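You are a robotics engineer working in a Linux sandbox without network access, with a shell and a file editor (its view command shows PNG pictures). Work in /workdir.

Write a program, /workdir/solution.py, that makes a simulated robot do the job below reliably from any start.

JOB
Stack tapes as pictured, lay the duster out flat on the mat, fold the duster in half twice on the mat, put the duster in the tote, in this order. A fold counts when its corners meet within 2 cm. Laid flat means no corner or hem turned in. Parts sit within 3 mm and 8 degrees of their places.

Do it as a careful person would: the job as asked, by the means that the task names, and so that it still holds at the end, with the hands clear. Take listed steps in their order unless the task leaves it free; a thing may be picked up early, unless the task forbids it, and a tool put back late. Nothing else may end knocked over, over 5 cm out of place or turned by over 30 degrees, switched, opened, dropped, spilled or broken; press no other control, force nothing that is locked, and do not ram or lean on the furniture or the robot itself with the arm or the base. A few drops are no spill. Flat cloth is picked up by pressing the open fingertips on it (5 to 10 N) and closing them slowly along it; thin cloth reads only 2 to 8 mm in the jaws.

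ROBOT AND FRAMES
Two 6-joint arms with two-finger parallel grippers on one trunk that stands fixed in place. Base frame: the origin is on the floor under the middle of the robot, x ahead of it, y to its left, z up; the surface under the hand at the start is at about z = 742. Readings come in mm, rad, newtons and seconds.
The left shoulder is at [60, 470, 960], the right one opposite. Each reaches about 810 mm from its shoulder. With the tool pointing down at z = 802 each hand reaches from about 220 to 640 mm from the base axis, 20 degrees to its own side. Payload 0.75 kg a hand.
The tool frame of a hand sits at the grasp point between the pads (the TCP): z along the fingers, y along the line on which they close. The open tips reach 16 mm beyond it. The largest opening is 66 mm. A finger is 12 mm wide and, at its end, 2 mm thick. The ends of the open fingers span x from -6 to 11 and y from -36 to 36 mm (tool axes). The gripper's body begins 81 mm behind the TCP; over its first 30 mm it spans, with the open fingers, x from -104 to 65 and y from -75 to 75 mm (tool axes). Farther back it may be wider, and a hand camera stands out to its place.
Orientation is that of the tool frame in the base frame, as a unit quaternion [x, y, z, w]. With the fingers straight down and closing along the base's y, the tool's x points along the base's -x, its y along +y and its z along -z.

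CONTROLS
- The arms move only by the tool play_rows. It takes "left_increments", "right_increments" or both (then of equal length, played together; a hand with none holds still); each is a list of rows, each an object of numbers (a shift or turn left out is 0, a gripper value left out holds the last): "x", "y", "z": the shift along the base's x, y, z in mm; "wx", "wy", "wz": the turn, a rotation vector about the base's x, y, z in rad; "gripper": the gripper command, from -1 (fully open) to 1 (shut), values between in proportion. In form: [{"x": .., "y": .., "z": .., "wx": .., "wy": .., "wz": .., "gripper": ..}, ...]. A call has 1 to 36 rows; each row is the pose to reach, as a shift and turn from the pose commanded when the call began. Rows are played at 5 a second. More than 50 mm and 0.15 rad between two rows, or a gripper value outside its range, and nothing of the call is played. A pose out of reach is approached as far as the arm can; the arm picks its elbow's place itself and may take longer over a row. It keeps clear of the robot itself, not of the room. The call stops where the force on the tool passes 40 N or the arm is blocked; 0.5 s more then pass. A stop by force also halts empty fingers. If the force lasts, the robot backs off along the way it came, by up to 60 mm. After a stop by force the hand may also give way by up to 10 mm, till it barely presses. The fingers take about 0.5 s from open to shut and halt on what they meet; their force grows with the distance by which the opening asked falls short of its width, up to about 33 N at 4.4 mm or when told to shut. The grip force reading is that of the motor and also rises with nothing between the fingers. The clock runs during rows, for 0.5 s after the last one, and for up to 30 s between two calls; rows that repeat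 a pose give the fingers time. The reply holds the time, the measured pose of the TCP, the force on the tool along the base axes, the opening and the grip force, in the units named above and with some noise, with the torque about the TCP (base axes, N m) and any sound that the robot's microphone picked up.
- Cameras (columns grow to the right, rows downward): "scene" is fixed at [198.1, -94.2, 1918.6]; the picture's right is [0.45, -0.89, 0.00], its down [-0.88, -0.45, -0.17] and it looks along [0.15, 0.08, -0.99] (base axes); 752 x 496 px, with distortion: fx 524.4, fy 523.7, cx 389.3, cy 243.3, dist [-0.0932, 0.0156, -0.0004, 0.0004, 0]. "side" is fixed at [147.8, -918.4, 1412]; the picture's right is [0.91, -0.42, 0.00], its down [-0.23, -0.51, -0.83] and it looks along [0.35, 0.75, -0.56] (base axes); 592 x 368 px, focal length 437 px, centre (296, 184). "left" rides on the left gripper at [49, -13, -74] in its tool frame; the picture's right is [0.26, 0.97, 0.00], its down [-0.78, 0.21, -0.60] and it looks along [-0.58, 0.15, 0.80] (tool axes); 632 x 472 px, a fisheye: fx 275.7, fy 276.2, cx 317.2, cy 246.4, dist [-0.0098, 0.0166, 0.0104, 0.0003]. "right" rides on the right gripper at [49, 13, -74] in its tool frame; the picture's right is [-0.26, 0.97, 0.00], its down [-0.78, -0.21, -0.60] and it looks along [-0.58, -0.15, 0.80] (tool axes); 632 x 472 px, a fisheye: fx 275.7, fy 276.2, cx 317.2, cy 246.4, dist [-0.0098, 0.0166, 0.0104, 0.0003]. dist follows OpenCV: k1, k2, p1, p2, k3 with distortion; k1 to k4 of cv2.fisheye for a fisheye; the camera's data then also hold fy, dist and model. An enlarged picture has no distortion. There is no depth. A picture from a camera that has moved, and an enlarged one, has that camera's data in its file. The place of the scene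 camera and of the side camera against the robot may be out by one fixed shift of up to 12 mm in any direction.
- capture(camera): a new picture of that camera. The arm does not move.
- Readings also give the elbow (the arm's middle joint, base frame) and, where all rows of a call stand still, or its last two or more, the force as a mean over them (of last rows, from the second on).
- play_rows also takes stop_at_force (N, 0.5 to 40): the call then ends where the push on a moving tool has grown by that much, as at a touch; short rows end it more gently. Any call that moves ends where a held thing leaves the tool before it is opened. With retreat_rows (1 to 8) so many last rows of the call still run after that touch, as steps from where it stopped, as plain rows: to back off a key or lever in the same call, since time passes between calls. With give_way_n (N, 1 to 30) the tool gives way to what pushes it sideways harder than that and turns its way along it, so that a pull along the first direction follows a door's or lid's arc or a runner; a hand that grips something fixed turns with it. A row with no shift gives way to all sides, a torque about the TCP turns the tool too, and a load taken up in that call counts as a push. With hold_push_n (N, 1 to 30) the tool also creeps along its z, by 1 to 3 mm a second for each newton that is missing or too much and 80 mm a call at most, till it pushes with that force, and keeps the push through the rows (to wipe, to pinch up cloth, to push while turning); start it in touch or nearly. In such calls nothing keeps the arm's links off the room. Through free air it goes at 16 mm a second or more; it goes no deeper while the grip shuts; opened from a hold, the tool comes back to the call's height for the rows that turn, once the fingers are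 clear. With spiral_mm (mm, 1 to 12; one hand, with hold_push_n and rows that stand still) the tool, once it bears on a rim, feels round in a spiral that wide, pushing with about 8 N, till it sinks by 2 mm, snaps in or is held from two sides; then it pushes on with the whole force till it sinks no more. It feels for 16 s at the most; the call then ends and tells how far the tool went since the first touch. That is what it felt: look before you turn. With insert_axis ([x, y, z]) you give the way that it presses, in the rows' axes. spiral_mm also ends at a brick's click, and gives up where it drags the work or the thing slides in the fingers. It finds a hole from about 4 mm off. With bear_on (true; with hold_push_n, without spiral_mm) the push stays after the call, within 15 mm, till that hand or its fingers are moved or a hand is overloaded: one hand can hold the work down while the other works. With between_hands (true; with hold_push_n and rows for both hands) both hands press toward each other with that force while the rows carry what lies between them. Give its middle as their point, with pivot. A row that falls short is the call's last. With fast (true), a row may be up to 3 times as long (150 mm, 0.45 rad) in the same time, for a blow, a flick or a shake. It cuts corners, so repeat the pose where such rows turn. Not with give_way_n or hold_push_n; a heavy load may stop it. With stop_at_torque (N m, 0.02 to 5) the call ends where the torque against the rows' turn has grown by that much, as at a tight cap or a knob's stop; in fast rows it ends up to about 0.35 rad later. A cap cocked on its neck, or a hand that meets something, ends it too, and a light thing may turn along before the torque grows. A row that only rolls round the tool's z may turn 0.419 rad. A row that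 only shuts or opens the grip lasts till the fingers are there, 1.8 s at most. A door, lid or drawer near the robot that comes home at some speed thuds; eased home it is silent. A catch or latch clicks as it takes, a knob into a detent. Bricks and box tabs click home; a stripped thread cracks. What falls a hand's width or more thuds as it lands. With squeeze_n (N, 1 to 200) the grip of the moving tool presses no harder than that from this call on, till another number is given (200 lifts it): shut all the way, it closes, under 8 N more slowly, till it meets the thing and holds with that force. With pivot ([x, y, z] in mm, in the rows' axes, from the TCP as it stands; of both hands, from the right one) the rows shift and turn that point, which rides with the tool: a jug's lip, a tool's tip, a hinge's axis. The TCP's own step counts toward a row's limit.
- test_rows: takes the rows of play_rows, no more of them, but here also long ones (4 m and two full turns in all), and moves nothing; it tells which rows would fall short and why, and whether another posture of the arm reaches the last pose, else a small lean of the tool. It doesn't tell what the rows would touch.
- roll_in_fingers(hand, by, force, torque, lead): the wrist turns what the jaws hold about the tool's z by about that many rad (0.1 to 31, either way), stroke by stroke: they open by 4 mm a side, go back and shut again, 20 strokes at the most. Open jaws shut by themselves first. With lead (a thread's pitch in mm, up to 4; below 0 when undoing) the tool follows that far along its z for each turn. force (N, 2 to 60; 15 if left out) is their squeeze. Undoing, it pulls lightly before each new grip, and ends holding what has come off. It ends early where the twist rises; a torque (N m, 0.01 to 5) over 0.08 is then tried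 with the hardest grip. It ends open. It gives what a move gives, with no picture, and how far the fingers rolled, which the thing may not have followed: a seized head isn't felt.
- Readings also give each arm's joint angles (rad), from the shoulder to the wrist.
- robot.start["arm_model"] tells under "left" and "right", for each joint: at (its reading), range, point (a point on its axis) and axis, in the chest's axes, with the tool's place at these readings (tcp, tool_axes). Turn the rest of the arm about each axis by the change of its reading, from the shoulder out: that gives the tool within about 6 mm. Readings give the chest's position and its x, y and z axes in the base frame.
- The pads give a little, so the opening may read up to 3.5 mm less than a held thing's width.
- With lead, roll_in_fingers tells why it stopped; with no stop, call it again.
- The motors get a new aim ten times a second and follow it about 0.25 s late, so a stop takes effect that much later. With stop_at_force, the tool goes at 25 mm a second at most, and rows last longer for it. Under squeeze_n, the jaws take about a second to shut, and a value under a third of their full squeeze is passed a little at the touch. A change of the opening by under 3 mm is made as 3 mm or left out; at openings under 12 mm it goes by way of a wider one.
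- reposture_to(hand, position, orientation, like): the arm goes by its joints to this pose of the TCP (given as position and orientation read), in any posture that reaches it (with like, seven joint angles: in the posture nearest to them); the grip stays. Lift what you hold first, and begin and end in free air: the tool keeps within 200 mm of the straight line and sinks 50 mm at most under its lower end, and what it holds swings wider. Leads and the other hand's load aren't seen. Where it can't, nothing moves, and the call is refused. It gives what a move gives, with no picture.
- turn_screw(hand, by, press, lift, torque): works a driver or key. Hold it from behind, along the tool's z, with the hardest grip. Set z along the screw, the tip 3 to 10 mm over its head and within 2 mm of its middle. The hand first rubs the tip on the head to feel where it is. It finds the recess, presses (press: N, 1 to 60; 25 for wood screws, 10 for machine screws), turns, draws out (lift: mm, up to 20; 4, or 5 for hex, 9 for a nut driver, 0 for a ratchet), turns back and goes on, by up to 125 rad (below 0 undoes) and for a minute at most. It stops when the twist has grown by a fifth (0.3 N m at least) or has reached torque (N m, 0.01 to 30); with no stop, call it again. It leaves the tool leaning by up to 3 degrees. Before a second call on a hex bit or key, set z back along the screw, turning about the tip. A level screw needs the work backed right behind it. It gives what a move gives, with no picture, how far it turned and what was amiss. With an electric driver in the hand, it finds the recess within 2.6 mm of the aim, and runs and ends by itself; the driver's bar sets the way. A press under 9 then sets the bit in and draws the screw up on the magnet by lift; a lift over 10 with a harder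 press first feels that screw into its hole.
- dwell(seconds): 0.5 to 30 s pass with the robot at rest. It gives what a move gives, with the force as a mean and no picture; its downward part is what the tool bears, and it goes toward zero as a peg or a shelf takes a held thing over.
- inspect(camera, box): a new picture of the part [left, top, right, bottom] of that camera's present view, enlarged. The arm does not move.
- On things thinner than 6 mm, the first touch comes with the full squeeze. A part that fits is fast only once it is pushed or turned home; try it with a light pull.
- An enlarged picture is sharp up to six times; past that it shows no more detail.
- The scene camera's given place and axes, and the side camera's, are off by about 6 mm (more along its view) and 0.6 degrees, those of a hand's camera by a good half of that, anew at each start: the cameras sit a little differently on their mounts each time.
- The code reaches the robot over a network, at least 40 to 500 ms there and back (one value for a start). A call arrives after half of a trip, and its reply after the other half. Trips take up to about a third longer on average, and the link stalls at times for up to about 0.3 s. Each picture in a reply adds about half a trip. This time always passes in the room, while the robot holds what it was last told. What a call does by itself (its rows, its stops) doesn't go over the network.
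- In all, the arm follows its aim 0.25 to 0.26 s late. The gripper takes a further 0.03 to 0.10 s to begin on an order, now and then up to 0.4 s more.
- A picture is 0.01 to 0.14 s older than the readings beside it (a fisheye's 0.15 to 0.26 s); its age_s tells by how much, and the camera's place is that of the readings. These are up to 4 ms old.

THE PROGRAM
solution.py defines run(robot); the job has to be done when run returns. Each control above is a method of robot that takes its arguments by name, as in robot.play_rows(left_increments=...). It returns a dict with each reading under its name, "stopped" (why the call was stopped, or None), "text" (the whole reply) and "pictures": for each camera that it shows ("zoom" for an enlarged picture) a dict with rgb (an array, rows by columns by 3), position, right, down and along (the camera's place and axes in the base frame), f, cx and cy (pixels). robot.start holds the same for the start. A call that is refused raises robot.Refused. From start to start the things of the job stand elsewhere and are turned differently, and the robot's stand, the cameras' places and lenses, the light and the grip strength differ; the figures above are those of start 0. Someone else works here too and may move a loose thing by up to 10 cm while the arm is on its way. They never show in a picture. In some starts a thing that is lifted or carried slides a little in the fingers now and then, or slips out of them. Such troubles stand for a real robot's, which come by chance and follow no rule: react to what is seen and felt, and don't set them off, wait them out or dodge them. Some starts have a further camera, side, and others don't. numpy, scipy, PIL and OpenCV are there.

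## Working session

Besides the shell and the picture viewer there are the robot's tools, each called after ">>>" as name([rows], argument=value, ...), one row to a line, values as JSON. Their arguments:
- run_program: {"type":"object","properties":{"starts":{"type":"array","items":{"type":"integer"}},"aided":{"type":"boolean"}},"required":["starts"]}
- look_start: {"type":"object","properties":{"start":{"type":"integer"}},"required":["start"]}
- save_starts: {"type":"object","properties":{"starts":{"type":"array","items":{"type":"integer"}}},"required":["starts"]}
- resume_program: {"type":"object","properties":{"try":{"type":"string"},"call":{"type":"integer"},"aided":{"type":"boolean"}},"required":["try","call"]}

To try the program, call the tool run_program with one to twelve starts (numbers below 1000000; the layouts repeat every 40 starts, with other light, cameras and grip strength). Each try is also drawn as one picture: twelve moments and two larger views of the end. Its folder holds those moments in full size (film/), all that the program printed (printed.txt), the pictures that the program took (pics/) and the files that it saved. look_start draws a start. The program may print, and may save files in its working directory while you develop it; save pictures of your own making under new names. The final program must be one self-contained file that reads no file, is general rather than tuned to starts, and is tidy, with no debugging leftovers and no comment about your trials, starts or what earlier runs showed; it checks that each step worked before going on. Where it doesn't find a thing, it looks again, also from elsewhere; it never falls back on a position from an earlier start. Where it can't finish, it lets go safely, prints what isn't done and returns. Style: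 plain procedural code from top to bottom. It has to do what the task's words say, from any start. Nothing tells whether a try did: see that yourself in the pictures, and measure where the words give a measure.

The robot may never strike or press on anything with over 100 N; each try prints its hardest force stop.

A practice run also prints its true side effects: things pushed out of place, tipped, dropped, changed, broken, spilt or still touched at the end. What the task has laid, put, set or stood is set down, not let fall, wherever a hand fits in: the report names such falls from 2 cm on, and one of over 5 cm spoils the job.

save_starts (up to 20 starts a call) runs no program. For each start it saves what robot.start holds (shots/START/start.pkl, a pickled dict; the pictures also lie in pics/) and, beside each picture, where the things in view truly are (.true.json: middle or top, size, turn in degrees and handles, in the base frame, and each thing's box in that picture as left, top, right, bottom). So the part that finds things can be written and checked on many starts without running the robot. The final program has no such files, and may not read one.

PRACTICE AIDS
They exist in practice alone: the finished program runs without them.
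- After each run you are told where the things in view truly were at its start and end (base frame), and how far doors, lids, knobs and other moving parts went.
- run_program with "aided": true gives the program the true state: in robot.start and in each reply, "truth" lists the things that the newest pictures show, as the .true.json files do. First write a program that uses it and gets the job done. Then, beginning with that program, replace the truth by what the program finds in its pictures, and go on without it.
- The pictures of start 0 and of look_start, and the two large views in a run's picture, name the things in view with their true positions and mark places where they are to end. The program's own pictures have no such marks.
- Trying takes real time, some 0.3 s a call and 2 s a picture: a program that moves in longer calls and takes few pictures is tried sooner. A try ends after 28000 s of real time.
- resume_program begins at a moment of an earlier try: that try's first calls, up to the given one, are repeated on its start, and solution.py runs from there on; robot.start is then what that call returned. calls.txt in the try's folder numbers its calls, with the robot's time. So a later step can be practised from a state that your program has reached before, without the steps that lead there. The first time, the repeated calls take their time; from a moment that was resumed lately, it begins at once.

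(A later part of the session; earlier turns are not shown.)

```bash
cd /workdir && cat src/a_head.py src/b_geom.py src/c_arm.py
```

```text
"""Stack four tape rolls on the tote's peg, spread the duster, fold it twice and put it in the tote.

Lengths are mm, angles rad. A pose is a pair (position, rotation matrix). The mat is the common
reference: the scene camera and both arms are calibrated against its edges, and all places below
are in that frame unless they are called "read" (as the motors report them).
"""
import cv2
import numpy as np
from scipy.ndimage import gaussian_filter1d, map_coordinates
from scipy.optimize import least_squares, minimize
from scipy.spatial.transform import Rotation

HANDS = ("left", "right")
OTHER = {"left": "right", "right": "left"}
SIDE = {"left": 1.0, "right": -1.0}
UP = np.array([0.0, 0.0, 1.0])

TABLE_Z, MAT_Z = 740.0, 742.0
MAT_HALF = np.array([180.0, 190.0])
TOTE_HALF, TOTE_FLOOR_Z, TOTE_RIM_Z = np.array([160.0, 115.0]), 744.0, 765.0
PEG_OFFSET, PEG_TOP_Z, PEG_TOP_RADIUS = 116.0, 824.0, 11.3
TAPE_ORDER = ("black", "red", "green", "yellow")        # from the bottom up, as the leaflet pictures it
TAPE_RADIUS, TAPE_HEIGHT, CORE_RADIUS = 29.0, 19.0, 17.6
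DUSTER_SIDE, TWILL_PITCH = 316.0, 13.7  # the pitch of the weave's diagonal ribs is taken along a hem
UPPER_ARM, FOREARM, WRIST_TO_TCP = 305.9, 300.0, 199.7
OPENING = 66.0
BODY_FRONT_X, BODY_TOP_Z = 175.0, 835.0
GRIPPER_HULL = np.array([(x, side * y, z) for side in (-1, 1) for x, y, z in
                         ((65, 78, -81), (-20, 78, -81), (-109, 35, -81), (75, 20, -70), (10, 55, -55), (60, 60, -150))])
GRIP_SPAN, GRIP_MARGIN = 36.0, 8.0      # the opening for cloth, and how far outside its edge the outer finger lands
INSET = 30                              # a hem is held this far from its corner, which a grip would leave curled
TAB = 15.0                              # how far a held edge falls beyond the fingers when they let go
TIP = np.array([5.0, 0.0, 16.0])        # midway between the fingertips, in the tool frame

state = {}


class Unfinished(Exception):
    """A step cannot be completed."""


# ---------------------------------------------------------------- geometry

def unit(v):
    v = np.asarray(v, float)
    return v / np.maximum(np.linalg.norm(v, axis=-1, keepdims=True), 1e-9)


def norm(v):
    return np.linalg.norm(v, axis=-1)


def turn(rotvec):
    return cv2.Rodrigues(np.asarray(rotvec, float))[0]


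def turn_between(start, end):
    return Rotation.from_matrix(end @ start.T).as_rotvec()


def wrap(angle, period=2 * np.pi):
    return (angle + period / 2) % period - period / 2


def bearing(v):
    return np.arctan2(v[1], v[0])


def heading(yaw):
    return np.array([np.cos(yaw), np.sin(yaw)])


def across(v):
    """The plane vector turned a quarter turn to the left."""
    return np.array([-v[1], v[0]])


def at(xy, z):
    return np.array([xy[0], xy[1], z], float)


def tool(yaw, lean=0.0, toward=None):
    """Fingers pointing down and closing across the bearing yaw, then leaned toward a bearing (yaw if none)."""
    upright = np.column_stack([at(-heading(yaw), 0), at(across(heading(yaw)), 0), -UP])
    return turn(at(-lean * across(heading(yaw if toward is None else toward)), 0)) @ upright


def tilt_of(rotation):
    """The rotation vector by which a tool leans from pointing straight down."""
    axis = np.cross(-UP, rotation[:, 2])
    return unit(axis) * np.arctan2(norm(axis), -rotation[2, 2])


def yaw_of(rotation):
    """The yaw of a tool rotation once its lean is taken out."""
    return bearing(-(turn(-tilt_of(rotation)) @ rotation)[:2, 0])


def tip_pose(point, rotation):
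    """The tool pose that has its fingertips at point."""
    return np.asarray(point, float) - rotation @ TIP, rotation


def line(start, end, count):
    return list(np.linspace(start, end, count + 1)[1:])


def blend(start, end, share):
    return (start[0] + share * (end[0] - start[0]),
            turn(share * turn_between(start[1], end[1])) @ start[1])


# ---------------------------------------------------------------- cameras

def given_pose(pic):
    u, _, v = np.linalg.svd(np.column_stack([pic["right"], pic["down"], pic["along"]]))
    return np.array(pic["position"], float), u @ v


def project(pic, points, pose=None):
    """Pixels at which points appear."""
    place, axes = pose or pic["pose"]
    x, y, z = ((np.atleast_2d(points) - place) @ axes).T
    if pic.get("model") == "fisheye":
        radius = np.maximum(np.hypot(x, y), 1e-9)
        angle = np.arctan2(radius, z)
        scale = angle * np.polyval(np.r_[pic["dist"][::-1], 1], angle ** 2) / radius
        x, y = x * scale, y * scale
    else:
        x, y = x / np.maximum(z, 1), y / np.maximum(z, 1)
        if "dist" in pic:
            k1, k2, p1, p2, k3 = pic["dist"]
            r2 = np.minimum(x * x + y * y, 2.0)
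            scale = 1 + r2 * (k1 + r2 * (k2 + r2 * k3))
            x, y = (x * scale + 2 * p1 * x * y + p2 * (r2 + 2 * x * x),
                    y * scale + 2 * p2 * x * y + p1 * (r2 + 2 * y * y))
    return np.column_stack([pic["f"] * x + pic["cx"], pic.get("fy", pic["f"]) * y + pic["cy"]])


def sample(image, pixels):
    """Values of a one-channel image at pixels (..., 2); NaN outside it."""
    return map_coordinates(image, [pixels[..., 1], pixels[..., 0]], order=1, cval=np.nan)


def smooth(image, sigma):
    return cv2.GaussianBlur(image.astype(np.float32), (0, 0), sigma)


def plan_view(pic, middle, half, z, step):
    """The picture redrawn on the level z: rows run along x, columns along y, step mm a pixel.

    Returns the colours (negative where the picture ends) and the place of pixel (0, 0)."""
    half = np.broadcast_to(half, 2)
    origin = np.asarray(middle, float)[:2] - half
    x, y = np.meshgrid(*[origin[i] + step * np.arange(int(2 * half[i] / step) + 1) for i in (0, 1)], indexing="ij")
    pixels = project(pic, np.column_stack([x.ravel(), y.ravel(), np.full(x.size, z)]))
    pixels = pixels.reshape(*x.shape, 2).astype(np.float32)
    colours = cv2.remap(pic["rgb"].astype(np.float32), pixels, None, cv2.INTER_LINEAR, borderValue=(-1, -1, -1))
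    return colours, origin


def edge_normals(pic, points, tangents, outward, pose):
    """Pixels of points on an edge and the picture's unit normals there, pointing outward."""
    pixels = project(pic, points, pose)
    along = unit(project(pic, points + 0.1 * tangents, pose) - pixels)
    normals = np.column_stack([along[:, 1], -along[:, 0]])
    sense = np.sign(((project(pic, points + 0.1 * outward, pose) - pixels) * normals).sum(1))
    return pixels, normals * sense[:, None]


def strongest_steps(pixels, normals, width, strength):
    """Where, within width pixels along each normal, strength(lines of pixels) peaks, and how high."""
    offsets = np.arange(-width - 3, width + 3.01, 0.5)
    score = np.nan_to_num(strength(pixels[:, None] + offsets[None, :, None] * normals[:, None]))
    best = np.clip(score.argmax(1), 1, score.shape[1] - 2)
    before, peak, after = (score[np.arange(len(best)), best + i] for i in (-1, 0, 1))
    shift = np.clip(0.5 * (before - after) / np.minimum(before - 2 * peak + after, -1e-6), -1, 1)
    return pixels + (offsets[6:-6][best] + 0.5 * shift)[:, None] * normals, peak


def rise(values):
    """The growth over one pixel along the lines that strongest_steps samples."""
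    return values[:, 7:-5] - values[:, 5:-7]


def edge_misfit(pic, edge, pose):
    points, pixels, normals = edge
    return ((project(pic, points, pose) - pixels) * normals).sum(1)


def look(camera):
    """A new picture, with the camera's calibrated pose under "pose"."""
    pic = dict(state["robot"].capture(camera=camera)["pictures"][camera])
    if camera in HANDS:
        pic["given"], pic["read"] = given_pose(pic), read_pose(camera)
        pic["joints"] = joint_axes(camera, pic["read"])
        pic["pose"] = hand_camera_pose(pic, state["errors"][camera])
    else:
        pic["pose"] = state.get("scene_pose") or given_pose(pic)
    return pic


def look_closely(middle, radius):
    """An enlarged scene picture of all that lies within radius of the point middle."""
    scene = state["scene"]
    ring = [middle + at(radius * heading(a), 0) for a in np.linspace(0, 2 * np.pi, 16)]
    pixels = project(scene, np.array(ring))
    size = scene["rgb"].shape[1::-1]
    box = np.r_[np.clip(pixels.min(0), 0, size), np.clip(pixels.max(0), 0, size)]
    pic = dict(state["robot"].inspect(camera="scene", box=[int(v) for v in box])["pictures"]["zoom"])
    pic["pose"] = state["scene_pose"]
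    return pic


# ---------------------------------------------------------------- the arms

def read_pose(hand):
    reading = state["reading"]
    return (np.array(reading[hand + "_position"], float),
            Rotation.from_quat(reading[hand + "_orientation"]).as_matrix())


def grip_width(hand):
    return state["reading"][hand + "_grip_width"]


def upper_arm_angles(hand, pose):
    """Wrist place from the shoulder and the upper arm's angle over the level, elbow up."""
    wrist = pose[0] - WRIST_TO_TCP * pose[1][:, 2] - state["shoulder"][hand]
    span = norm(wrist)
    bend = np.arccos(np.clip((UPPER_ARM ** 2 + span ** 2 - FOREARM ** 2) / (2 * UPPER_ARM * span), -1, 1))
    return wrist, np.arcsin(wrist[2] / span) + bend


def joint_axes(hand, pose):
    """A point on each joint's axis and the axis, from the shoulder out."""
    shoulder = state["shoulder"][hand]
    wrist, slope = upper_arm_angles(hand, pose)
    out = unit(wrist[:2])
    level = at(across(out), 0)
    elbow = UPPER_ARM * at(np.cos(slope) * out, np.sin(slope))
    forearm = unit(wrist - elbow)
    pitch = unit(np.cross(forearm, pose[1][:, 2]) + 0.01 * level)
    return [(shoulder, UP), (shoulder, level), (shoulder + elbow, level), (shoulder + wrist, forearm),
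            (shoulder + wrist, pitch * np.sign(pitch @ level)), (shoulder + wrist, pose[1][:, 2])]


def arm_error(joints, errors):
    """The rigid move (rotation, shift) from where the hand is read to where it is.

    errors: six joint offsets, the turn and shift of the arm's foot, the shift and turn of the camera."""
    rotation, shift = np.eye(3), np.zeros(3)
    turns = [(point, axis * angle) for (point, axis), angle in zip(joints, errors[:6])]
    for point, rotvec in turns[::-1] + [(joints[0][0], errors[6:9])]:
        step = turn(rotvec)
        rotation, shift = step @ rotation, step @ (shift - point) + point
    return rotation, shift + errors[9:12]


def mounted(pose, errors):
    return pose[0] + pose[1] @ errors[12:15], pose[1] @ turn(errors[15:18])


def hand_camera_pose(pic, errors):
    rotation, shift = arm_error(pic["joints"], errors)
    place, axes = mounted(pic["given"], errors)
    return rotation @ place + shift, rotation @ axes


def where(hand):
    """The hand's true pose."""
    pose = read_pose(hand)
    rotation, shift = arm_error(joint_axes(hand, pose), state["errors"][hand])
    return rotation @ pose[0] + shift, rotation @ pose[1]


def tip(hand):
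    place, rotation = where(hand)
    return place + rotation @ TIP


def as_read(hand, pose):
    """What the motors read when the hand is truly at pose."""
    guess = pose
    for _ in range(2):
        rotation, shift = arm_error(joint_axes(hand, guess), state["errors"][hand])
        guess = rotation.T @ (pose[0] - shift), rotation.T @ pose[1]
    return guess


def in_reach(hand, pose, spare=0.0):
    wrist, slope = upper_arm_angles(hand, as_read(hand, pose))
    return 170 < norm(wrist[:2]) and norm(wrist) < 588 - spare and slope > 0.19


def outward(hand, point):
    """The bearing of point from the hand's shoulder."""
    return bearing(np.asarray(point)[:2] - state["shoulder"][hand][:2])


def least_lean(hand, point, yaw, toward=None, most=0.8, spare=0.0):
    """The smallest lean with which the fingertips reach point, or None."""
    for lean in np.arange(0, most + 0.01, 0.04):
        if in_reach(hand, tip_pose(point, tool(yaw, lean, toward)), spare):
            return lean
    return None


def leaning(hand, point, rotation):
    """The pose with the fingertips at point in this rotation, leaned outward as far as it takes to reach."""
    axis = at(-across(heading(outward(hand, point))), 0)
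    for lean in np.arange(0, 1.3, 0.04):
        pose = tip_pose(point, turn(lean * axis) @ rotation)
        if in_reach(hand, pose, 4):
            break
    return pose


def reaching(hand, point, yaw=None, lean=0.0):
    """The pose with the fingertips at point that leans outward by lean, or by as much more as it takes."""
    toward = outward(hand, point)
    return leaning(hand, point, tool(toward if yaw is None else yaw, lean, toward))


# ---------------------------------------------------------------- moving

def grip_value(width):
    return float(np.clip(1 - 2 * width / OPENING, -1, 1))


def play(paths, widths=None, **options):
    """Play the paths (hand: one true pose a row). widths: hand: opening, one for all rows or one a row."""
    count = len(next(iter(paths.values())))
    rows = []
    for index in range(count):
        last = rows[-1][1] if rows else state["aim"]
        poses = {hand: as_read(hand, path[index]) for hand, path in paths.items()}
        parts = 1 + int(max(max(norm(poses[hand][0] - last[hand][0]) / 49, norm(turn_between(last[hand][1], poses[hand][1])) / 0.147)
                            for hand in paths))
        rows += [(index, {hand: blend(last[hand], poses[hand], (part + 1) / parts) for hand in paths}) for part in range(parts)]
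    for first in range(0, len(rows), 36):
        arguments = {hand + "_increments": [] for hand in paths}
        for index, poses in rows[first:first + 36]:
            for hand, pose in poses.items():
                place, rotation = state["aim"][hand]
                row = dict(zip(("x", "y", "z", "wx", "wy", "wz"), np.r_[pose[0] - place, turn_between(rotation, pose[1])].tolist()))
                if widths and hand in widths:
                    row["gripper"] = grip_value(np.broadcast_to(widths[hand], count)[index])
                arguments[hand + "_increments"].append(row)
        state["reading"] = state["robot"].play_rows(**arguments, **options)
        stopped = state["reading"]["stopped"] or "out of reach" in state["reading"]["text"]
        for hand in paths:
            state["aim"][hand] = read_pose(hand) if stopped or "hold_push_n" in options else poses[hand]
        if stopped:
            return False
    return True


def aimed(hand):
    """The true pose that the hand was last sent to."""
    pose = state["aim"][hand]
    rotation, shift = arm_error(joint_axes(hand, pose), state["errors"][hand])
    return rotation @ pose[0] + shift, rotation @ pose[1]


def move(routes, step=35.0, rest=0, widths=None, **options):
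    """Take the hands through their poses (hand: list of poses) together, step mm a row at most.

    The wrist turns the way that keeps it off its end stops."""
    def spelled_out(hand, pose):
        ahead = outward(hand, pose[0])
        return np.r_[pose[0], tilt_of(pose[1]), ahead + wrap(yaw_of(pose[1]) - ahead)]

    paths = {hand: [spelled_out(hand, aimed(hand))] for hand in routes}
    for leg in range(max(len(route) for route in routes.values())):
        ends = {hand: spelled_out(hand, route[min(leg, len(route) - 1)]) for hand, route in routes.items()}
        ways = [ends[hand] - paths[hand][-1] for hand in routes]
        count = int(max(max(norm(way[:3]) / step, norm(way[3:]) / 0.12) for way in ways)) + 1
        for hand in routes:
            paths[hand] += line(paths[hand][-1], ends[hand], count)
    return play({hand: [(row[:3], turn(row[3:6]) @ tool(row[6])) for row in path[1:] + path[-1:] * rest]
                 for hand, path in paths.items()}, widths, **options)


def trust_reading(hand, share=1.0):
    """Take the hand's present lag behind its command as lasting, so that the next move makes up for it."""
    state["aim"][hand] = blend(state["aim"][hand], read_pose(hand), share)


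def settle(poses, tolerance=1.5, height_tolerance=4.0, tries=4):
    """Correct the hands (hand: pose) until friction leaves them close to these poses."""
    for _ in range(tries):
        off = {hand: where(hand)[0] - pose[0] for hand, pose in poses.items()}
        late = [hand for hand in poses if norm(off[hand][:2]) > tolerance or abs(off[hand][2]) > height_tolerance]
        if not late:
            break
        for hand in late:
            trust_reading(hand)
        move({hand: [poses[hand]] for hand in late}, rest=1)


def set_grip(widths, rows=2, **options):
    return play({hand: [aimed(hand)] * rows for hand in widths}, widths, **options)


def raised(pose, height):
    return pose[0] + height * UP, pose[1]


def parked(hand):
    """A pose beside the work, out of the scene camera's way."""
    return np.array([300.0, 540.0 * SIDE[hand] - 40, 1000.0]), tool(0.0)


def park(hands=HANDS):
    routes = {}
    for hand in hands:
        place, rotation = aimed(hand)
        if norm(place - parked(hand)[0]) > 40:
            over = place + rotation @ TIP
            clear = reaching(hand, at(over, max(over[2], 890)), yaw_of(rotation))
            routes[hand] = [clear, parked(hand)]
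    close = norm(tip("left") - tip("right")) < 420
    for group in [[hand] for hand in sorted(routes, key=lambda hand: tip(hand)[0])] if close else [list(routes)] * bool(routes):
        move({hand: routes[hand] for hand in group}, step=45, widths={hand: OPENING for hand in group})
        for hand in group:
            trust_reading(hand, 0.7)
```

```bash
cd /workdir && cat src/f_cloth.py src/g_grip.py
```

```text
# ---------------------------------------------------------------- seeing the duster

def yellowness(colours):
    red, green, blue = np.moveaxis(colours, -1, 0)
    return (np.minimum(red, 1.15 * green) - blue) / (np.maximum(red, green) + 20) * (green > 0.5 * red)


def cloth_outline(pic, middle, half, z=MAT_Z + 2, least_area=6000):
    """The outline of the largest yellow patch, anticlockwise with a point every mm, or None."""
    colours, origin = plan_view(pic, middle, half, z, 1.0)
    mask = (smooth(yellowness(colours), 0.8) > 0.3).astype(np.uint8)
    mask = cv2.morphologyEx(mask, cv2.MORPH_OPEN, np.ones((3, 3), np.uint8))
    contours = cv2.findContours(mask, cv2.RETR_EXTERNAL, cv2.CHAIN_APPROX_NONE)[0]
    if not contours or max(map(cv2.contourArea, contours)) < least_area:
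        return None
    points = max(contours, key=cv2.contourArea)[:, 0, ::-1] + origin
    if cv2.contourArea(points.astype(np.float32), True) < 0:
        points = points[::-1]
    points = gaussian_filter1d(points, 1.2, axis=0, mode="wrap")
    closed = np.vstack([points, points[:1]])
    run = np.r_[0, np.cumsum(norm(np.diff(closed, axis=0)))]
    return np.column_stack([np.interp(np.arange(0, run[-1], 1.0), run, closed[:, i]) for i in (0, 1)])


def see_duster(idle=HANDS):
    """Take the idle hands out of the view; a close picture of the duster and its outline."""
    park(idle)
    for camera in ("scene", "scene", "left", "right"):
        rough = cloth_outline(look(camera), on_mat(0, 60), (280, 600))
        if rough is None:
            continue
        middle = (rough.min(0) + rough.max(0)) / 2
        radius = norm(rough - middle).max() + 25
        pic = look_closely(at(middle, MAT_Z), radius)
        outline = cloth_outline(pic, middle, radius)
        if outline is not None:
            log_cloth(pic, outline)  # DEV
            return pic, outline
    raise Unfinished("the duster was not found")


def openness(outline):
    """The share of the whole duster's area that the outline holds."""
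    return cv2.contourArea(outline.astype(np.float32)) / DUSTER_SIDE ** 2


def angles_along(outline, span):
    """The inner angle at each point of the outline, between the points span mm before and after it."""
    before, after = np.roll(outline, span, 0) - outline, np.roll(outline, -span, 0) - outline
    return (bearing(before.T) - bearing(after.T)) % (2 * np.pi)


def hem_likeness(pic, outline):
    """How much each point of the outline looks like a bare hem, from 0 to 1.

    Unlike most folds a hem runs straight, has no shading along its rim and cuts the twill at 45 degrees."""
    inward = across(unit(np.roll(outline, -6, 0) - np.roll(outline, 6, 0)).T).T
    places = outline[:, None] + np.arange(2, 21)[:, None] * inward[:, None]
    pixels = project(pic, np.insert(places.reshape(-1, 2), 2, MAT_Z + 2, axis=1)).reshape(places.shape)
    strip = np.log(np.nan_to_num(sample(pic["rgb"][..., :2].sum(2, dtype=float), pixels)) + 5)
    shading = np.ptp(gaussian_filter1d(strip[:, :9], 6, axis=0, mode="wrap"), axis=1)
    ripple = (smooth(strip, 1) - smooth(strip, 3))[:, 1:]
    ripple /= np.sqrt(smooth(ripple ** 2, 4) + 0.005 ** 2)
    run, depth = np.indices(ripple.shape)
    waves = [np.exp(2j * np.pi * (run + slope * depth) / TWILL_PITCH) for slope in (-1, 1)]
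    twill = np.max([abs(gaussian_filter1d((ripple * wave).mean(1), 13, mode="wrap")) for wave in waves], axis=0)
    bend = angles_along(outline, 10) - np.pi
    return gaussian_filter1d(np.exp(-(shading / 0.065) ** 2 - (bend / 0.35) ** 2) * np.minimum(twill / 0.16, 1), 5, mode="wrap")


def stretch(outline, first, last):
    """The part of the outline from one index to another."""
    return np.roll(outline, -first, 0)[:(last - first) % len(outline) + 1]


def bulge(points):
    """How far points stray from the line between the first and the last."""
    return abs((points - points[0]) @ across(unit(points[-1] - points[0]))).max()


def fit_box(outline):
    """The corners, anticlockwise, where the four main sides of a roughly oblong outline meet."""
    corners = cv2.boxPoints(cv2.minAreaRect(outline.astype(np.float32))).astype(float)
    corners = corners if cv2.contourArea(corners.astype(np.float32), True) > 0 else corners[::-1]
    for _ in range(2):
        ends = [norm(outline - corner).argmin() for corner in corners]
        lines = []
        for first, last in zip(ends, np.roll(ends, -1)):
            side = stretch(outline, first, last)
            side = side[len(side) // 7:len(side) - len(side) // 7]
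            if len(side) < 20:
                return corners
            lines.append(cv2.fitLine(side.astype(np.float32), cv2.DIST_HUBER, 0, 0.01, 0.01).reshape(2, 2))
        for k in range(4):
            (way, point), (next_way, next_point) = lines[k - 1], lines[k]
            if abs(across(next_way) @ way) > 0.5:
                corners[k] = point + way * (across(next_way) @ (next_point - point)) / (across(next_way) @ way)
    return corners


def depths_in(outline, corners):
    """How deep each point of the outline lies within the polygon with these corners."""
    return np.array([cv2.pointPolygonTest(corners.astype(np.float32), (float(x), float(y)), True) for x, y in outline])


def box_misfit(outline, corners):
    """How far the outline stays from each corner, and how far it strays from the sides."""
    return np.array([norm(outline - corner).min() for corner in corners]), abs(depths_in(outline, corners)).max()


def from_mat(points):
    """Places in the mat's own axes."""
    middle, yaw = state["mat"]
    return (np.asarray(points)[..., :2] - middle) @ np.array([heading(yaw), across(heading(yaw))]).T


def sides_of(corners):
    return norm(np.roll(corners, -1, 0) - corners)


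def overhang(points):
    """How far points lie outside the mat."""
    return (abs(from_mat(points)) - MAT_HALF).max()


def lies_flat(outline, tolerance):
    """Whether the outline is the whole square on the mat, with every corner out."""
    corners = fit_box(outline)
    gaps, stray = box_misfit(outline, corners)
    note('flat? open %.3f' % openness(outline), 'sides', sides_of(corners), 'gaps', gaps, 'stray %.1f' % stray, 'at', from_mat(corners).round().tolist())  # DEV
    return (openness(outline) > 0.98 - tolerance / 600 and sides_of(corners).min() > DUSTER_SIDE - 4 - 0.6 * tolerance
            and max(*gaps, stray) < tolerance and overhang(corners) < 8)


def weave_at(pic, corner, axes, reach, z):
    """The cloth's fine speckle round a corner, a pixel a mm along two axes from -reach to 50 + reach."""
    steps = np.arange(-reach, 50 + reach, 0.5)
    places = corner + steps[:, None, None] * axes[0] + steps[None, :, None] * axes[1]
    pixels = project(pic, np.insert(places.reshape(-1, 2), 2, z, axis=1)).reshape(places.shape).astype(np.float32)
    colours = cv2.remap(pic["rgb"].astype(np.float32), pixels, None, cv2.INTER_LINEAR)
    shade = smooth(np.log(colours[..., :2].sum(2) + 5), 1.0)[::2, ::2]
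    cloth = cv2.erode((yellowness(colours)[::2, ::2] > 0.3).astype(np.float32), np.ones((5, 5), np.uint8))
    return np.clip(shade - smooth(shade * cloth, 2.2) / np.maximum(smooth(cloth, 2.2), 1e-3), -0.03, 0.03) * cloth


def inward_axes(corners, index):
    """The directions of the two sides that leave a box's corner, at right angles."""
    first = unit(unit(corners[(index + 1) % 4] - corners[index]) - across(unit(corners[index - 1] - corners[index])))
    return np.array([first, across(first)])


def note_weave(outline):
    """Note the speckle at the flat duster's corners, by which they are known when they lie on other layers."""
    corners = fit_box(outline)
    weaves = [weave_at(look_closely(at(corners[i] + 25 * inward_axes(corners, i).sum(0), MAT_Z), 65), corners[i], inward_axes(corners, i), 0, MAT_Z + 2)
              for i in np.argsort(from_mat(corners)[:, 0])]
    state["weave"] = dict(near=weaves[:2], far=weaves[2:])


def top_corner(outline, towards, hem, z):
    """Where the top layer has a corner of the flat duster's near or far hem, at the outline's corner that lies towards a bearing; or None."""
    corners, reach = fit_box(outline), 36
    index = np.argmax(corners @ heading(towards))
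    corner, axes = corners[index], inward_axes(corners, index)
    pic = look_closely(at(corner + 25 * axes.sum(0), MAT_Z), 75)
    best = (0.0,)
    for angle in np.radians(np.arange(-15, 16, 3)):
        turned = axes @ np.array([heading(angle), across(heading(angle))])
        view = weave_at(pic, corner, turned, reach, z)
        for weave in state["weave"][hem] + [weave.T for weave in state["weave"][hem]]:
            score = cv2.matchTemplate(view[10:, 10:], np.ascontiguousarray(weave[10:, 10:]), cv2.TM_CCORR_NORMED)
            if score.max() > best[0]:
                best = score.max(), corner + (np.array(np.unravel_index(score.argmax(), score.shape)) - reach) @ turned
                r, c = np.unravel_index(score.argmax(), score.shape); fine = cv2.matchTemplate(view[r:r + 28, c:c + 28], np.ascontiguousarray(weave[4:24, 4:24]), cv2.TM_CCORR_NORMED).max()  # DEV
    keep_pic('p_top', pic, corner=corner, axes=axes, weave=state['weave'], hem=hem); note('top corner', hem, 'score %.2f fine %.2f' % (best[0], fine), from_mat(best[1]), 'box', from_mat(corner))  # DEV
    return best[1] if best[0] > 0.33 else None


# ---------------------------------------------------------------- taking hold of the duster

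def clear_of_body(pose):
    """Whether the gripper keeps clear of the plate on which the arms stand."""
    points = pose[0] + GRIPPER_HULL @ pose[1].T
    return not ((points[:, 0] < BODY_FRONT_X + 18) & (points[:, 2] < BODY_TOP_Z + 12)).any()


def parting_lean(span):
    """How far two hands lean toward each other so that their bodies keep apart with the fingertips span apart."""
    return np.interp(span, (120, 240), (0.55, 0))


def keep_apart(left, right):
    """Whether the grippers at these poses leave a gap between them."""
    axis = at(unit((left[0] - right[0])[:2]), 0)
    return ((left[0] + GRIPPER_HULL @ left[1].T) @ axis).min() > ((right[0] + GRIPPER_HULL @ right[1].T) @ axis).max() + 8


def nearest():
    """The least x on the mat at which a hem can be taken, clear of the robot's body and of the mat's rim."""
    return max(-154, BODY_FRONT_X + 105 - state["mat"][0][0])


def spot_at(outline, index, freedom=0.8):
    """A place just inside the outline, the bearing that leads inward there, and how far a grip may turn from it."""
    point, before, after = (outline[(index + step) % len(outline)] for step in (0, -28, 28))
    inward = across(unit(unit(after - point) + unit(point - before)))
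    return point + (17 if freedom > 0.6 else 10) * inward, bearing(inward), freedom


def plan_grip(hand, outline, spot, inside=GRIP_SPAN / 2 - GRIP_MARGIN, least=0.0):
    """The best way for the hand to take the cloth at a spot: (cost, place, rotation, inward direction), or None.

    The place lies inside mm within the edge, and the hand leans by least or more."""
    anchor, middle, freedom = spot
    polygon, options = outline.astype(np.float32), []
    for angle in middle + np.linspace(-freedom, freedom, 9):
        way = heading(angle)
        depth = next((d for d in range(40) if cv2.pointPolygonTest(polygon, tuple(anchor - d * way), False) < 0), 40)
        place = anchor + (inside - depth) * way
        yaw = outward(hand, place) + wrap(angle + np.pi / 2 - outward(hand, place), np.pi)
        lean = least_lean(hand, at(place, MAT_Z), yaw, most=0.72, spare=12)
        lean = lean if lean is None else max(lean, least)
        on_table = from_mat(place)[0] > -MAT_HALF[0] - 5
        if lean is not None and on_table and clear_of_body(tip_pose(at(place, MAT_Z), turn(at(-0.08 * across(way), 0)) @ tool(yaw, lean))):
            options.append((lean + 0.4 * abs(angle - middle), place, tool(yaw, lean), way))
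    return min(options, key=lambda option: option[0]) if options else None


def holds_cloth(hands):
    return all(1.0 < grip_width(hand) < 20 for hand in hands)


def roll_of(hand):
    """The slope of the line between the two fingertips."""
    return np.arcsin(where(hand)[1][2, 1])


def press(rolls, push, rows=3):
    """Press the fingertips on the cloth at these slopes; returns each hand's slope and height."""
    paths = {}
    for hand, roll in rolls.items():
        place, rotation = aimed(hand)
        axis = unit(np.cross(rotation[:, 1], UP))
        paths[hand] = [tip_pose(place + rotation @ TIP, turn(np.clip(roll - roll_of(hand), -0.14, 0.14) * axis) @ rotation)] * rows
    play(paths, hold_push_n=push, insert_axis=[0, 0, -1])
    return {hand: np.array([roll_of(hand), tip(hand)[2]]) for hand in rolls}


def bed_fingers(hands, push=7.0):
    """Rock the pressing hands to find the slope at which they sink lowest, where both fingertips bear."""
    rolls = {hand: 0.0 for hand in hands}
    press(rolls, push, 7)
    for _ in range(2):
        up, down = (press({hand: rolls[hand] + rock for hand in hands}, push) for rock in (0.065, -0.065))
        shifts = {hand: (up[hand][0] + down[hand][0]) / 2 - (up[hand][1] - down[hand][1]) / grip_width(hand) - rolls[hand] for hand in hands}
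        rolls = {hand: rolls[hand] + np.clip(shifts[hand], -0.07, 0.07) for hand in hands}
        note('bed', {h: (np.degrees([up[h][0], down[h][0], rolls[h]]).round(1).tolist(), round(float(up[h][1]), 2), round(float(down[h][1]), 2)) for h in hands})  # DEV
        if max(map(abs, shifts.values())) < 0.04:
            break
    for _ in range(3):
        press(rolls, push)
        if max(abs(roll_of(hand) - rolls[hand]) for hand in hands) < 0.01:
            break


def hover(grips, opening):
    """Bring the fingertips over their places (hand: (xy, rotation))."""
    routes = {}
    for hand, (xy, rotation) in grips.items():
        above = at(xy - 90 * rotation[:2, 2], MAT_Z + 150)
        routes[hand] = [leaning(hand, above, rotation), leaning(hand, at(xy, MAT_Z + 60), rotation)]
    return move(routes, rest=1, widths={hand: opening for hand in grips})


def touch_down(grips):
    """Lower the fingertips onto their places (hand: (xy, rotation)) and bed them; tells whether they got there."""
    for height in (32, 15, 1):
        for hand in grips:
            trust_reading(hand)
        if not move({hand: [tip_pose(at(xy, MAT_Z + height), rotation)] for hand, (xy, rotation) in grips.items()}, step=12):
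            return False
    for hand in grips: show(hand, 'near %s' % (tip(hand) - at(grips[hand][0], MAT_Z)))  # DEV
    bed_fingers(grips)
    return True


def shut_and_lift(hands):
    """Shut the fingers and raise the hands clear; tells whether every hand has the cloth."""
    set_grip({hand: 0.0 for hand in hands}, 1)
    move({hand: [leaning(hand, aimed(hand)[0] + aimed(hand)[1] @ TIP + 45 * UP, aimed(hand)[1])] for hand in hands}, step=12, rest=1)
    for hand in hands:
        trust_reading(hand)
        show(hand, 'lifted')  # DEV
    return holds_cloth(hands)


def pinch_up(hands):
    """Close the pressing fingers slowly, which gathers the top layer, and lift."""
    openings = np.linspace(GRIP_SPAN - 4, 12, 5)
    for first in range(0, 5, 2):
        if play({hand: [aimed(hand)] * (5 - first) for hand in hands}, {hand: openings[first:] for hand in hands}):
            break
    for hand in hands: show(hand, 'pinched')  # DEV
    return shut_and_lift(hands)


def outer_finger(hand, way):
    """The tip of the finger that lies against the direction way."""
    closing = where(hand)[1][:, 1]
    return tip(hand) - np.sign(closing[:2] @ way) * grip_width(hand) / 2 * closing


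def scissor(ways, steps):
    """Press with each hand's finger that lies against its direction, through steps (that finger's travel, opening, roll)."""
    starts = {hand: (outer_finger(hand, way), where(hand)[1]) for hand, way in ways.items()}
    trace = {hand: [] for hand in ways}  # DEV
    for travel, opening, roll in steps:
        paths = {}
        for hand, way in ways.items():
            start, rotation = starts[hand]
            rolled = turn(at(-roll * across(way), 0)) @ rotation
            finger = at(start[:2] + travel * way, outer_finger(hand, way)[2])
            paths[hand] = [tip_pose(finger + np.sign(rolled[:2, 1] @ way) * opening / 2 * rolled[:, 1], rolled)] * 3
        play(paths, {hand: opening for hand in ways}, hold_push_n=4, insert_axis=[0, 0, -1])
        for hand, way in ways.items(): d = outer_finger(hand, way) - starts[hand][0]; trace[hand].append('%.0f/%.1f' % (d[:2] @ way, d[2]))  # DEV
    note('swept', trace)  # DEV


def sweep_up(inward, span):
    """While one finger pins the cloth, the other sweeps up every layer of its edge (hand: direction into the cloth); then lift."""
    scissor(inward, line((0, span, 0), (span - 8, 12, DEV.get('roll', 0.15)), 6))
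    return shut_and_lift(inward)


def take(plans, sweep=None):
    """Carry out planned grips (hand: plan), by a pinch or by a sweep that wide; tells whether every hand has the cloth."""
    grips = {hand: plan[1:3] for hand, plan in plans.items()}
    note('take', {h: (from_mat(p[1]).round().tolist(), round(float(np.degrees(bearing(p[3])))), round(float(norm(tilt_of(p[2]))), 2)) for h, p in plans.items()}, sweep)  # DEV
    held = (hover(grips, sweep or GRIP_SPAN) and touch_down(grips)
            and (sweep_up({hand: plan[3] for hand, plan in plans.items()}, sweep) if sweep else pinch_up(plans)))
    state["missed"] = [] if held else state["missed"] + [plan[1] for plan in plans.values()]
    return held


def shifted(hand, by, height):
    """The hand's pose with the fingertips moved by a plane vector and set to a height over the mat."""
    place, rotation = aimed(hand)
    return tip_pose(at((place + rotation @ TIP)[:2] + by, MAT_Z + height), rotation)


def slide(goals):
    """Draw the top layer along under the pressing fingertips until they are at goals (hand: xy)."""
    for _ in range(4):
        rest = {hand: goal - tip(hand)[:2] for hand, goal in goals.items()}
        longest = max(map(norm, rest.values()))
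        if longest < 2:
            break
        shares = np.minimum(np.arange(1, longest / 6 + 2) * 6 / longest, 1)
        if not play({hand: [shifted(hand, share * rest[hand], tip(hand)[2] - MAT_Z) for share in shares] for hand in goals},
                    hold_push_n=DEV.get('push', 3), insert_axis=[0, 0, -1]):
            break


def pat(grips, draws, goals):
    """Flatten the cloth at places (hand: (xy, rotation)) with shut fingers, then draw these spots to goals.

    The fingertips come down aslant and go on by draws (hand: plane vector), so that a curled edge trails behind them."""
    for height, lead in ((50, 7), (24, 7), (13, 7), (2, 0)):
        over = {hand: (xy - lead * unit(draws[hand]), rotation) for hand, (xy, rotation) in grips.items()}
        if not (hover(over, 0) if height == 50 else move({hand: [tip_pose(at(xy, MAT_Z + height), rotation)] for hand, (xy, rotation) in over.items()}, 8)):
            return
        for hand in grips:
            trust_reading(hand, height > 20)
    play({hand: [aimed(hand)] * 3 for hand in grips}, hold_push_n=DEV.get('push', 3), insert_axis=[0, 0, -1])
    landed = {hand: tip(hand)[:2] - grips[hand][0] for hand in grips}
    z0 = {hand: round(tip(hand)[2] - MAT_Z, 1) for hand in grips}  # DEV
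    slide({hand: grips[hand][0] + landed[hand] + draws[hand] for hand in grips})
    z1 = {hand: round(tip(hand)[2] - MAT_Z, 1) for hand in grips}  # DEV
    for hand in grips: snap(hand, 'pat', (190, 110, 450, 310)) if DEV.get('patpics') else 0  # DEV
    slide({hand: goals[hand] + landed[hand] for hand in grips})
    for hand in grips: note('patted', hand, 'landed', landed[hand], 'miss', tip(hand)[:2] - goals[hand] - landed[hand], 'z', z0[hand], z1[hand], round(tip(hand)[2] - MAT_Z, 1))  # DEV
    move({hand: [shifted(hand, 0, 50)] for hand in grips}, 15)


def hand_yaw(hand):
    """The hand's yaw, counted from its arm's bearing so that it tells how far the wrist is wound."""
    place, rotation = aimed(hand)
    return outward(hand, place) + wrap(yaw_of(rotation) - outward(hand, place))


def carry(routes, yaws, step=25.0, rest=0):
    """Take the fingertips through points (hand: list), turning the hands evenly to yaws; tells whether they still hold."""
    poses = {}
    for hand, points in routes.items():
        start = hand_yaw(hand)
        poses[hand] = []
        for index, point in enumerate(points):
            twist = np.clip(start + (index + 1) / len(points) * (yaws[hand] - start) - outward(hand, point), -2.6, 2.6)
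            gap = (routes.get(OTHER[hand], points)[index] - point)[:2]
            rotation = tool(outward(hand, point) + twist, parting_lean(norm(gap)) * (len(routes) > 1), bearing(gap))
            poses[hand].append(leaning(hand, point, rotation))
    move(poses, step, rest)
    return holds_cloth(routes)


def release(hands=HANDS):
    """Open the fingers slowly and draw the hands back, up and apart."""
    openings = np.linspace(14, 30, 3)
    play({hand: [aimed(hand)] * len(openings) for hand in hands}, {hand: openings for hand in hands})
    routes = {}
    for hand in hands:
        place, rotation = aimed(hand)
        point = place + rotation @ TIP
        away = 45 * unit((point - tip(OTHER[hand]))[:2]) * (len(hands) > 1)
        routes[hand] = [leaning(hand, point + 60 * UP, rotation), leaning(hand, point + at(away - 70 * rotation[:2, 2], 130), rotation)]
    move(routes, 20)


def give_up(hands=HANDS):
    """Set down whatever the hands still hold and let go of it."""
    note('GIVE UP', {h: grip_width(h) for h in hands})  # DEV
    holding = [hand for hand in hands if 0.3 < grip_width(hand) < 20 and tip(hand)[2] > MAT_Z + 15]
    empty = [hand for hand in hands if hand not in holding]
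    if empty:
        release(empty)
    if holding:
        park(empty)
        middle = np.mean([tip(hand) for hand in holding], axis=0)
        shift = at((on_mat(nearest() + 80, 0)[0], 0) - middle[:2], 0) * (middle[2] > MAT_Z + 100)
        carry({hand: [tip(hand) + shift, at(tip(hand) + shift, MAT_Z + 18)] for hand in holding}, {hand: hand_yaw(hand) for hand in holding})
        release(holding)
    return False
```

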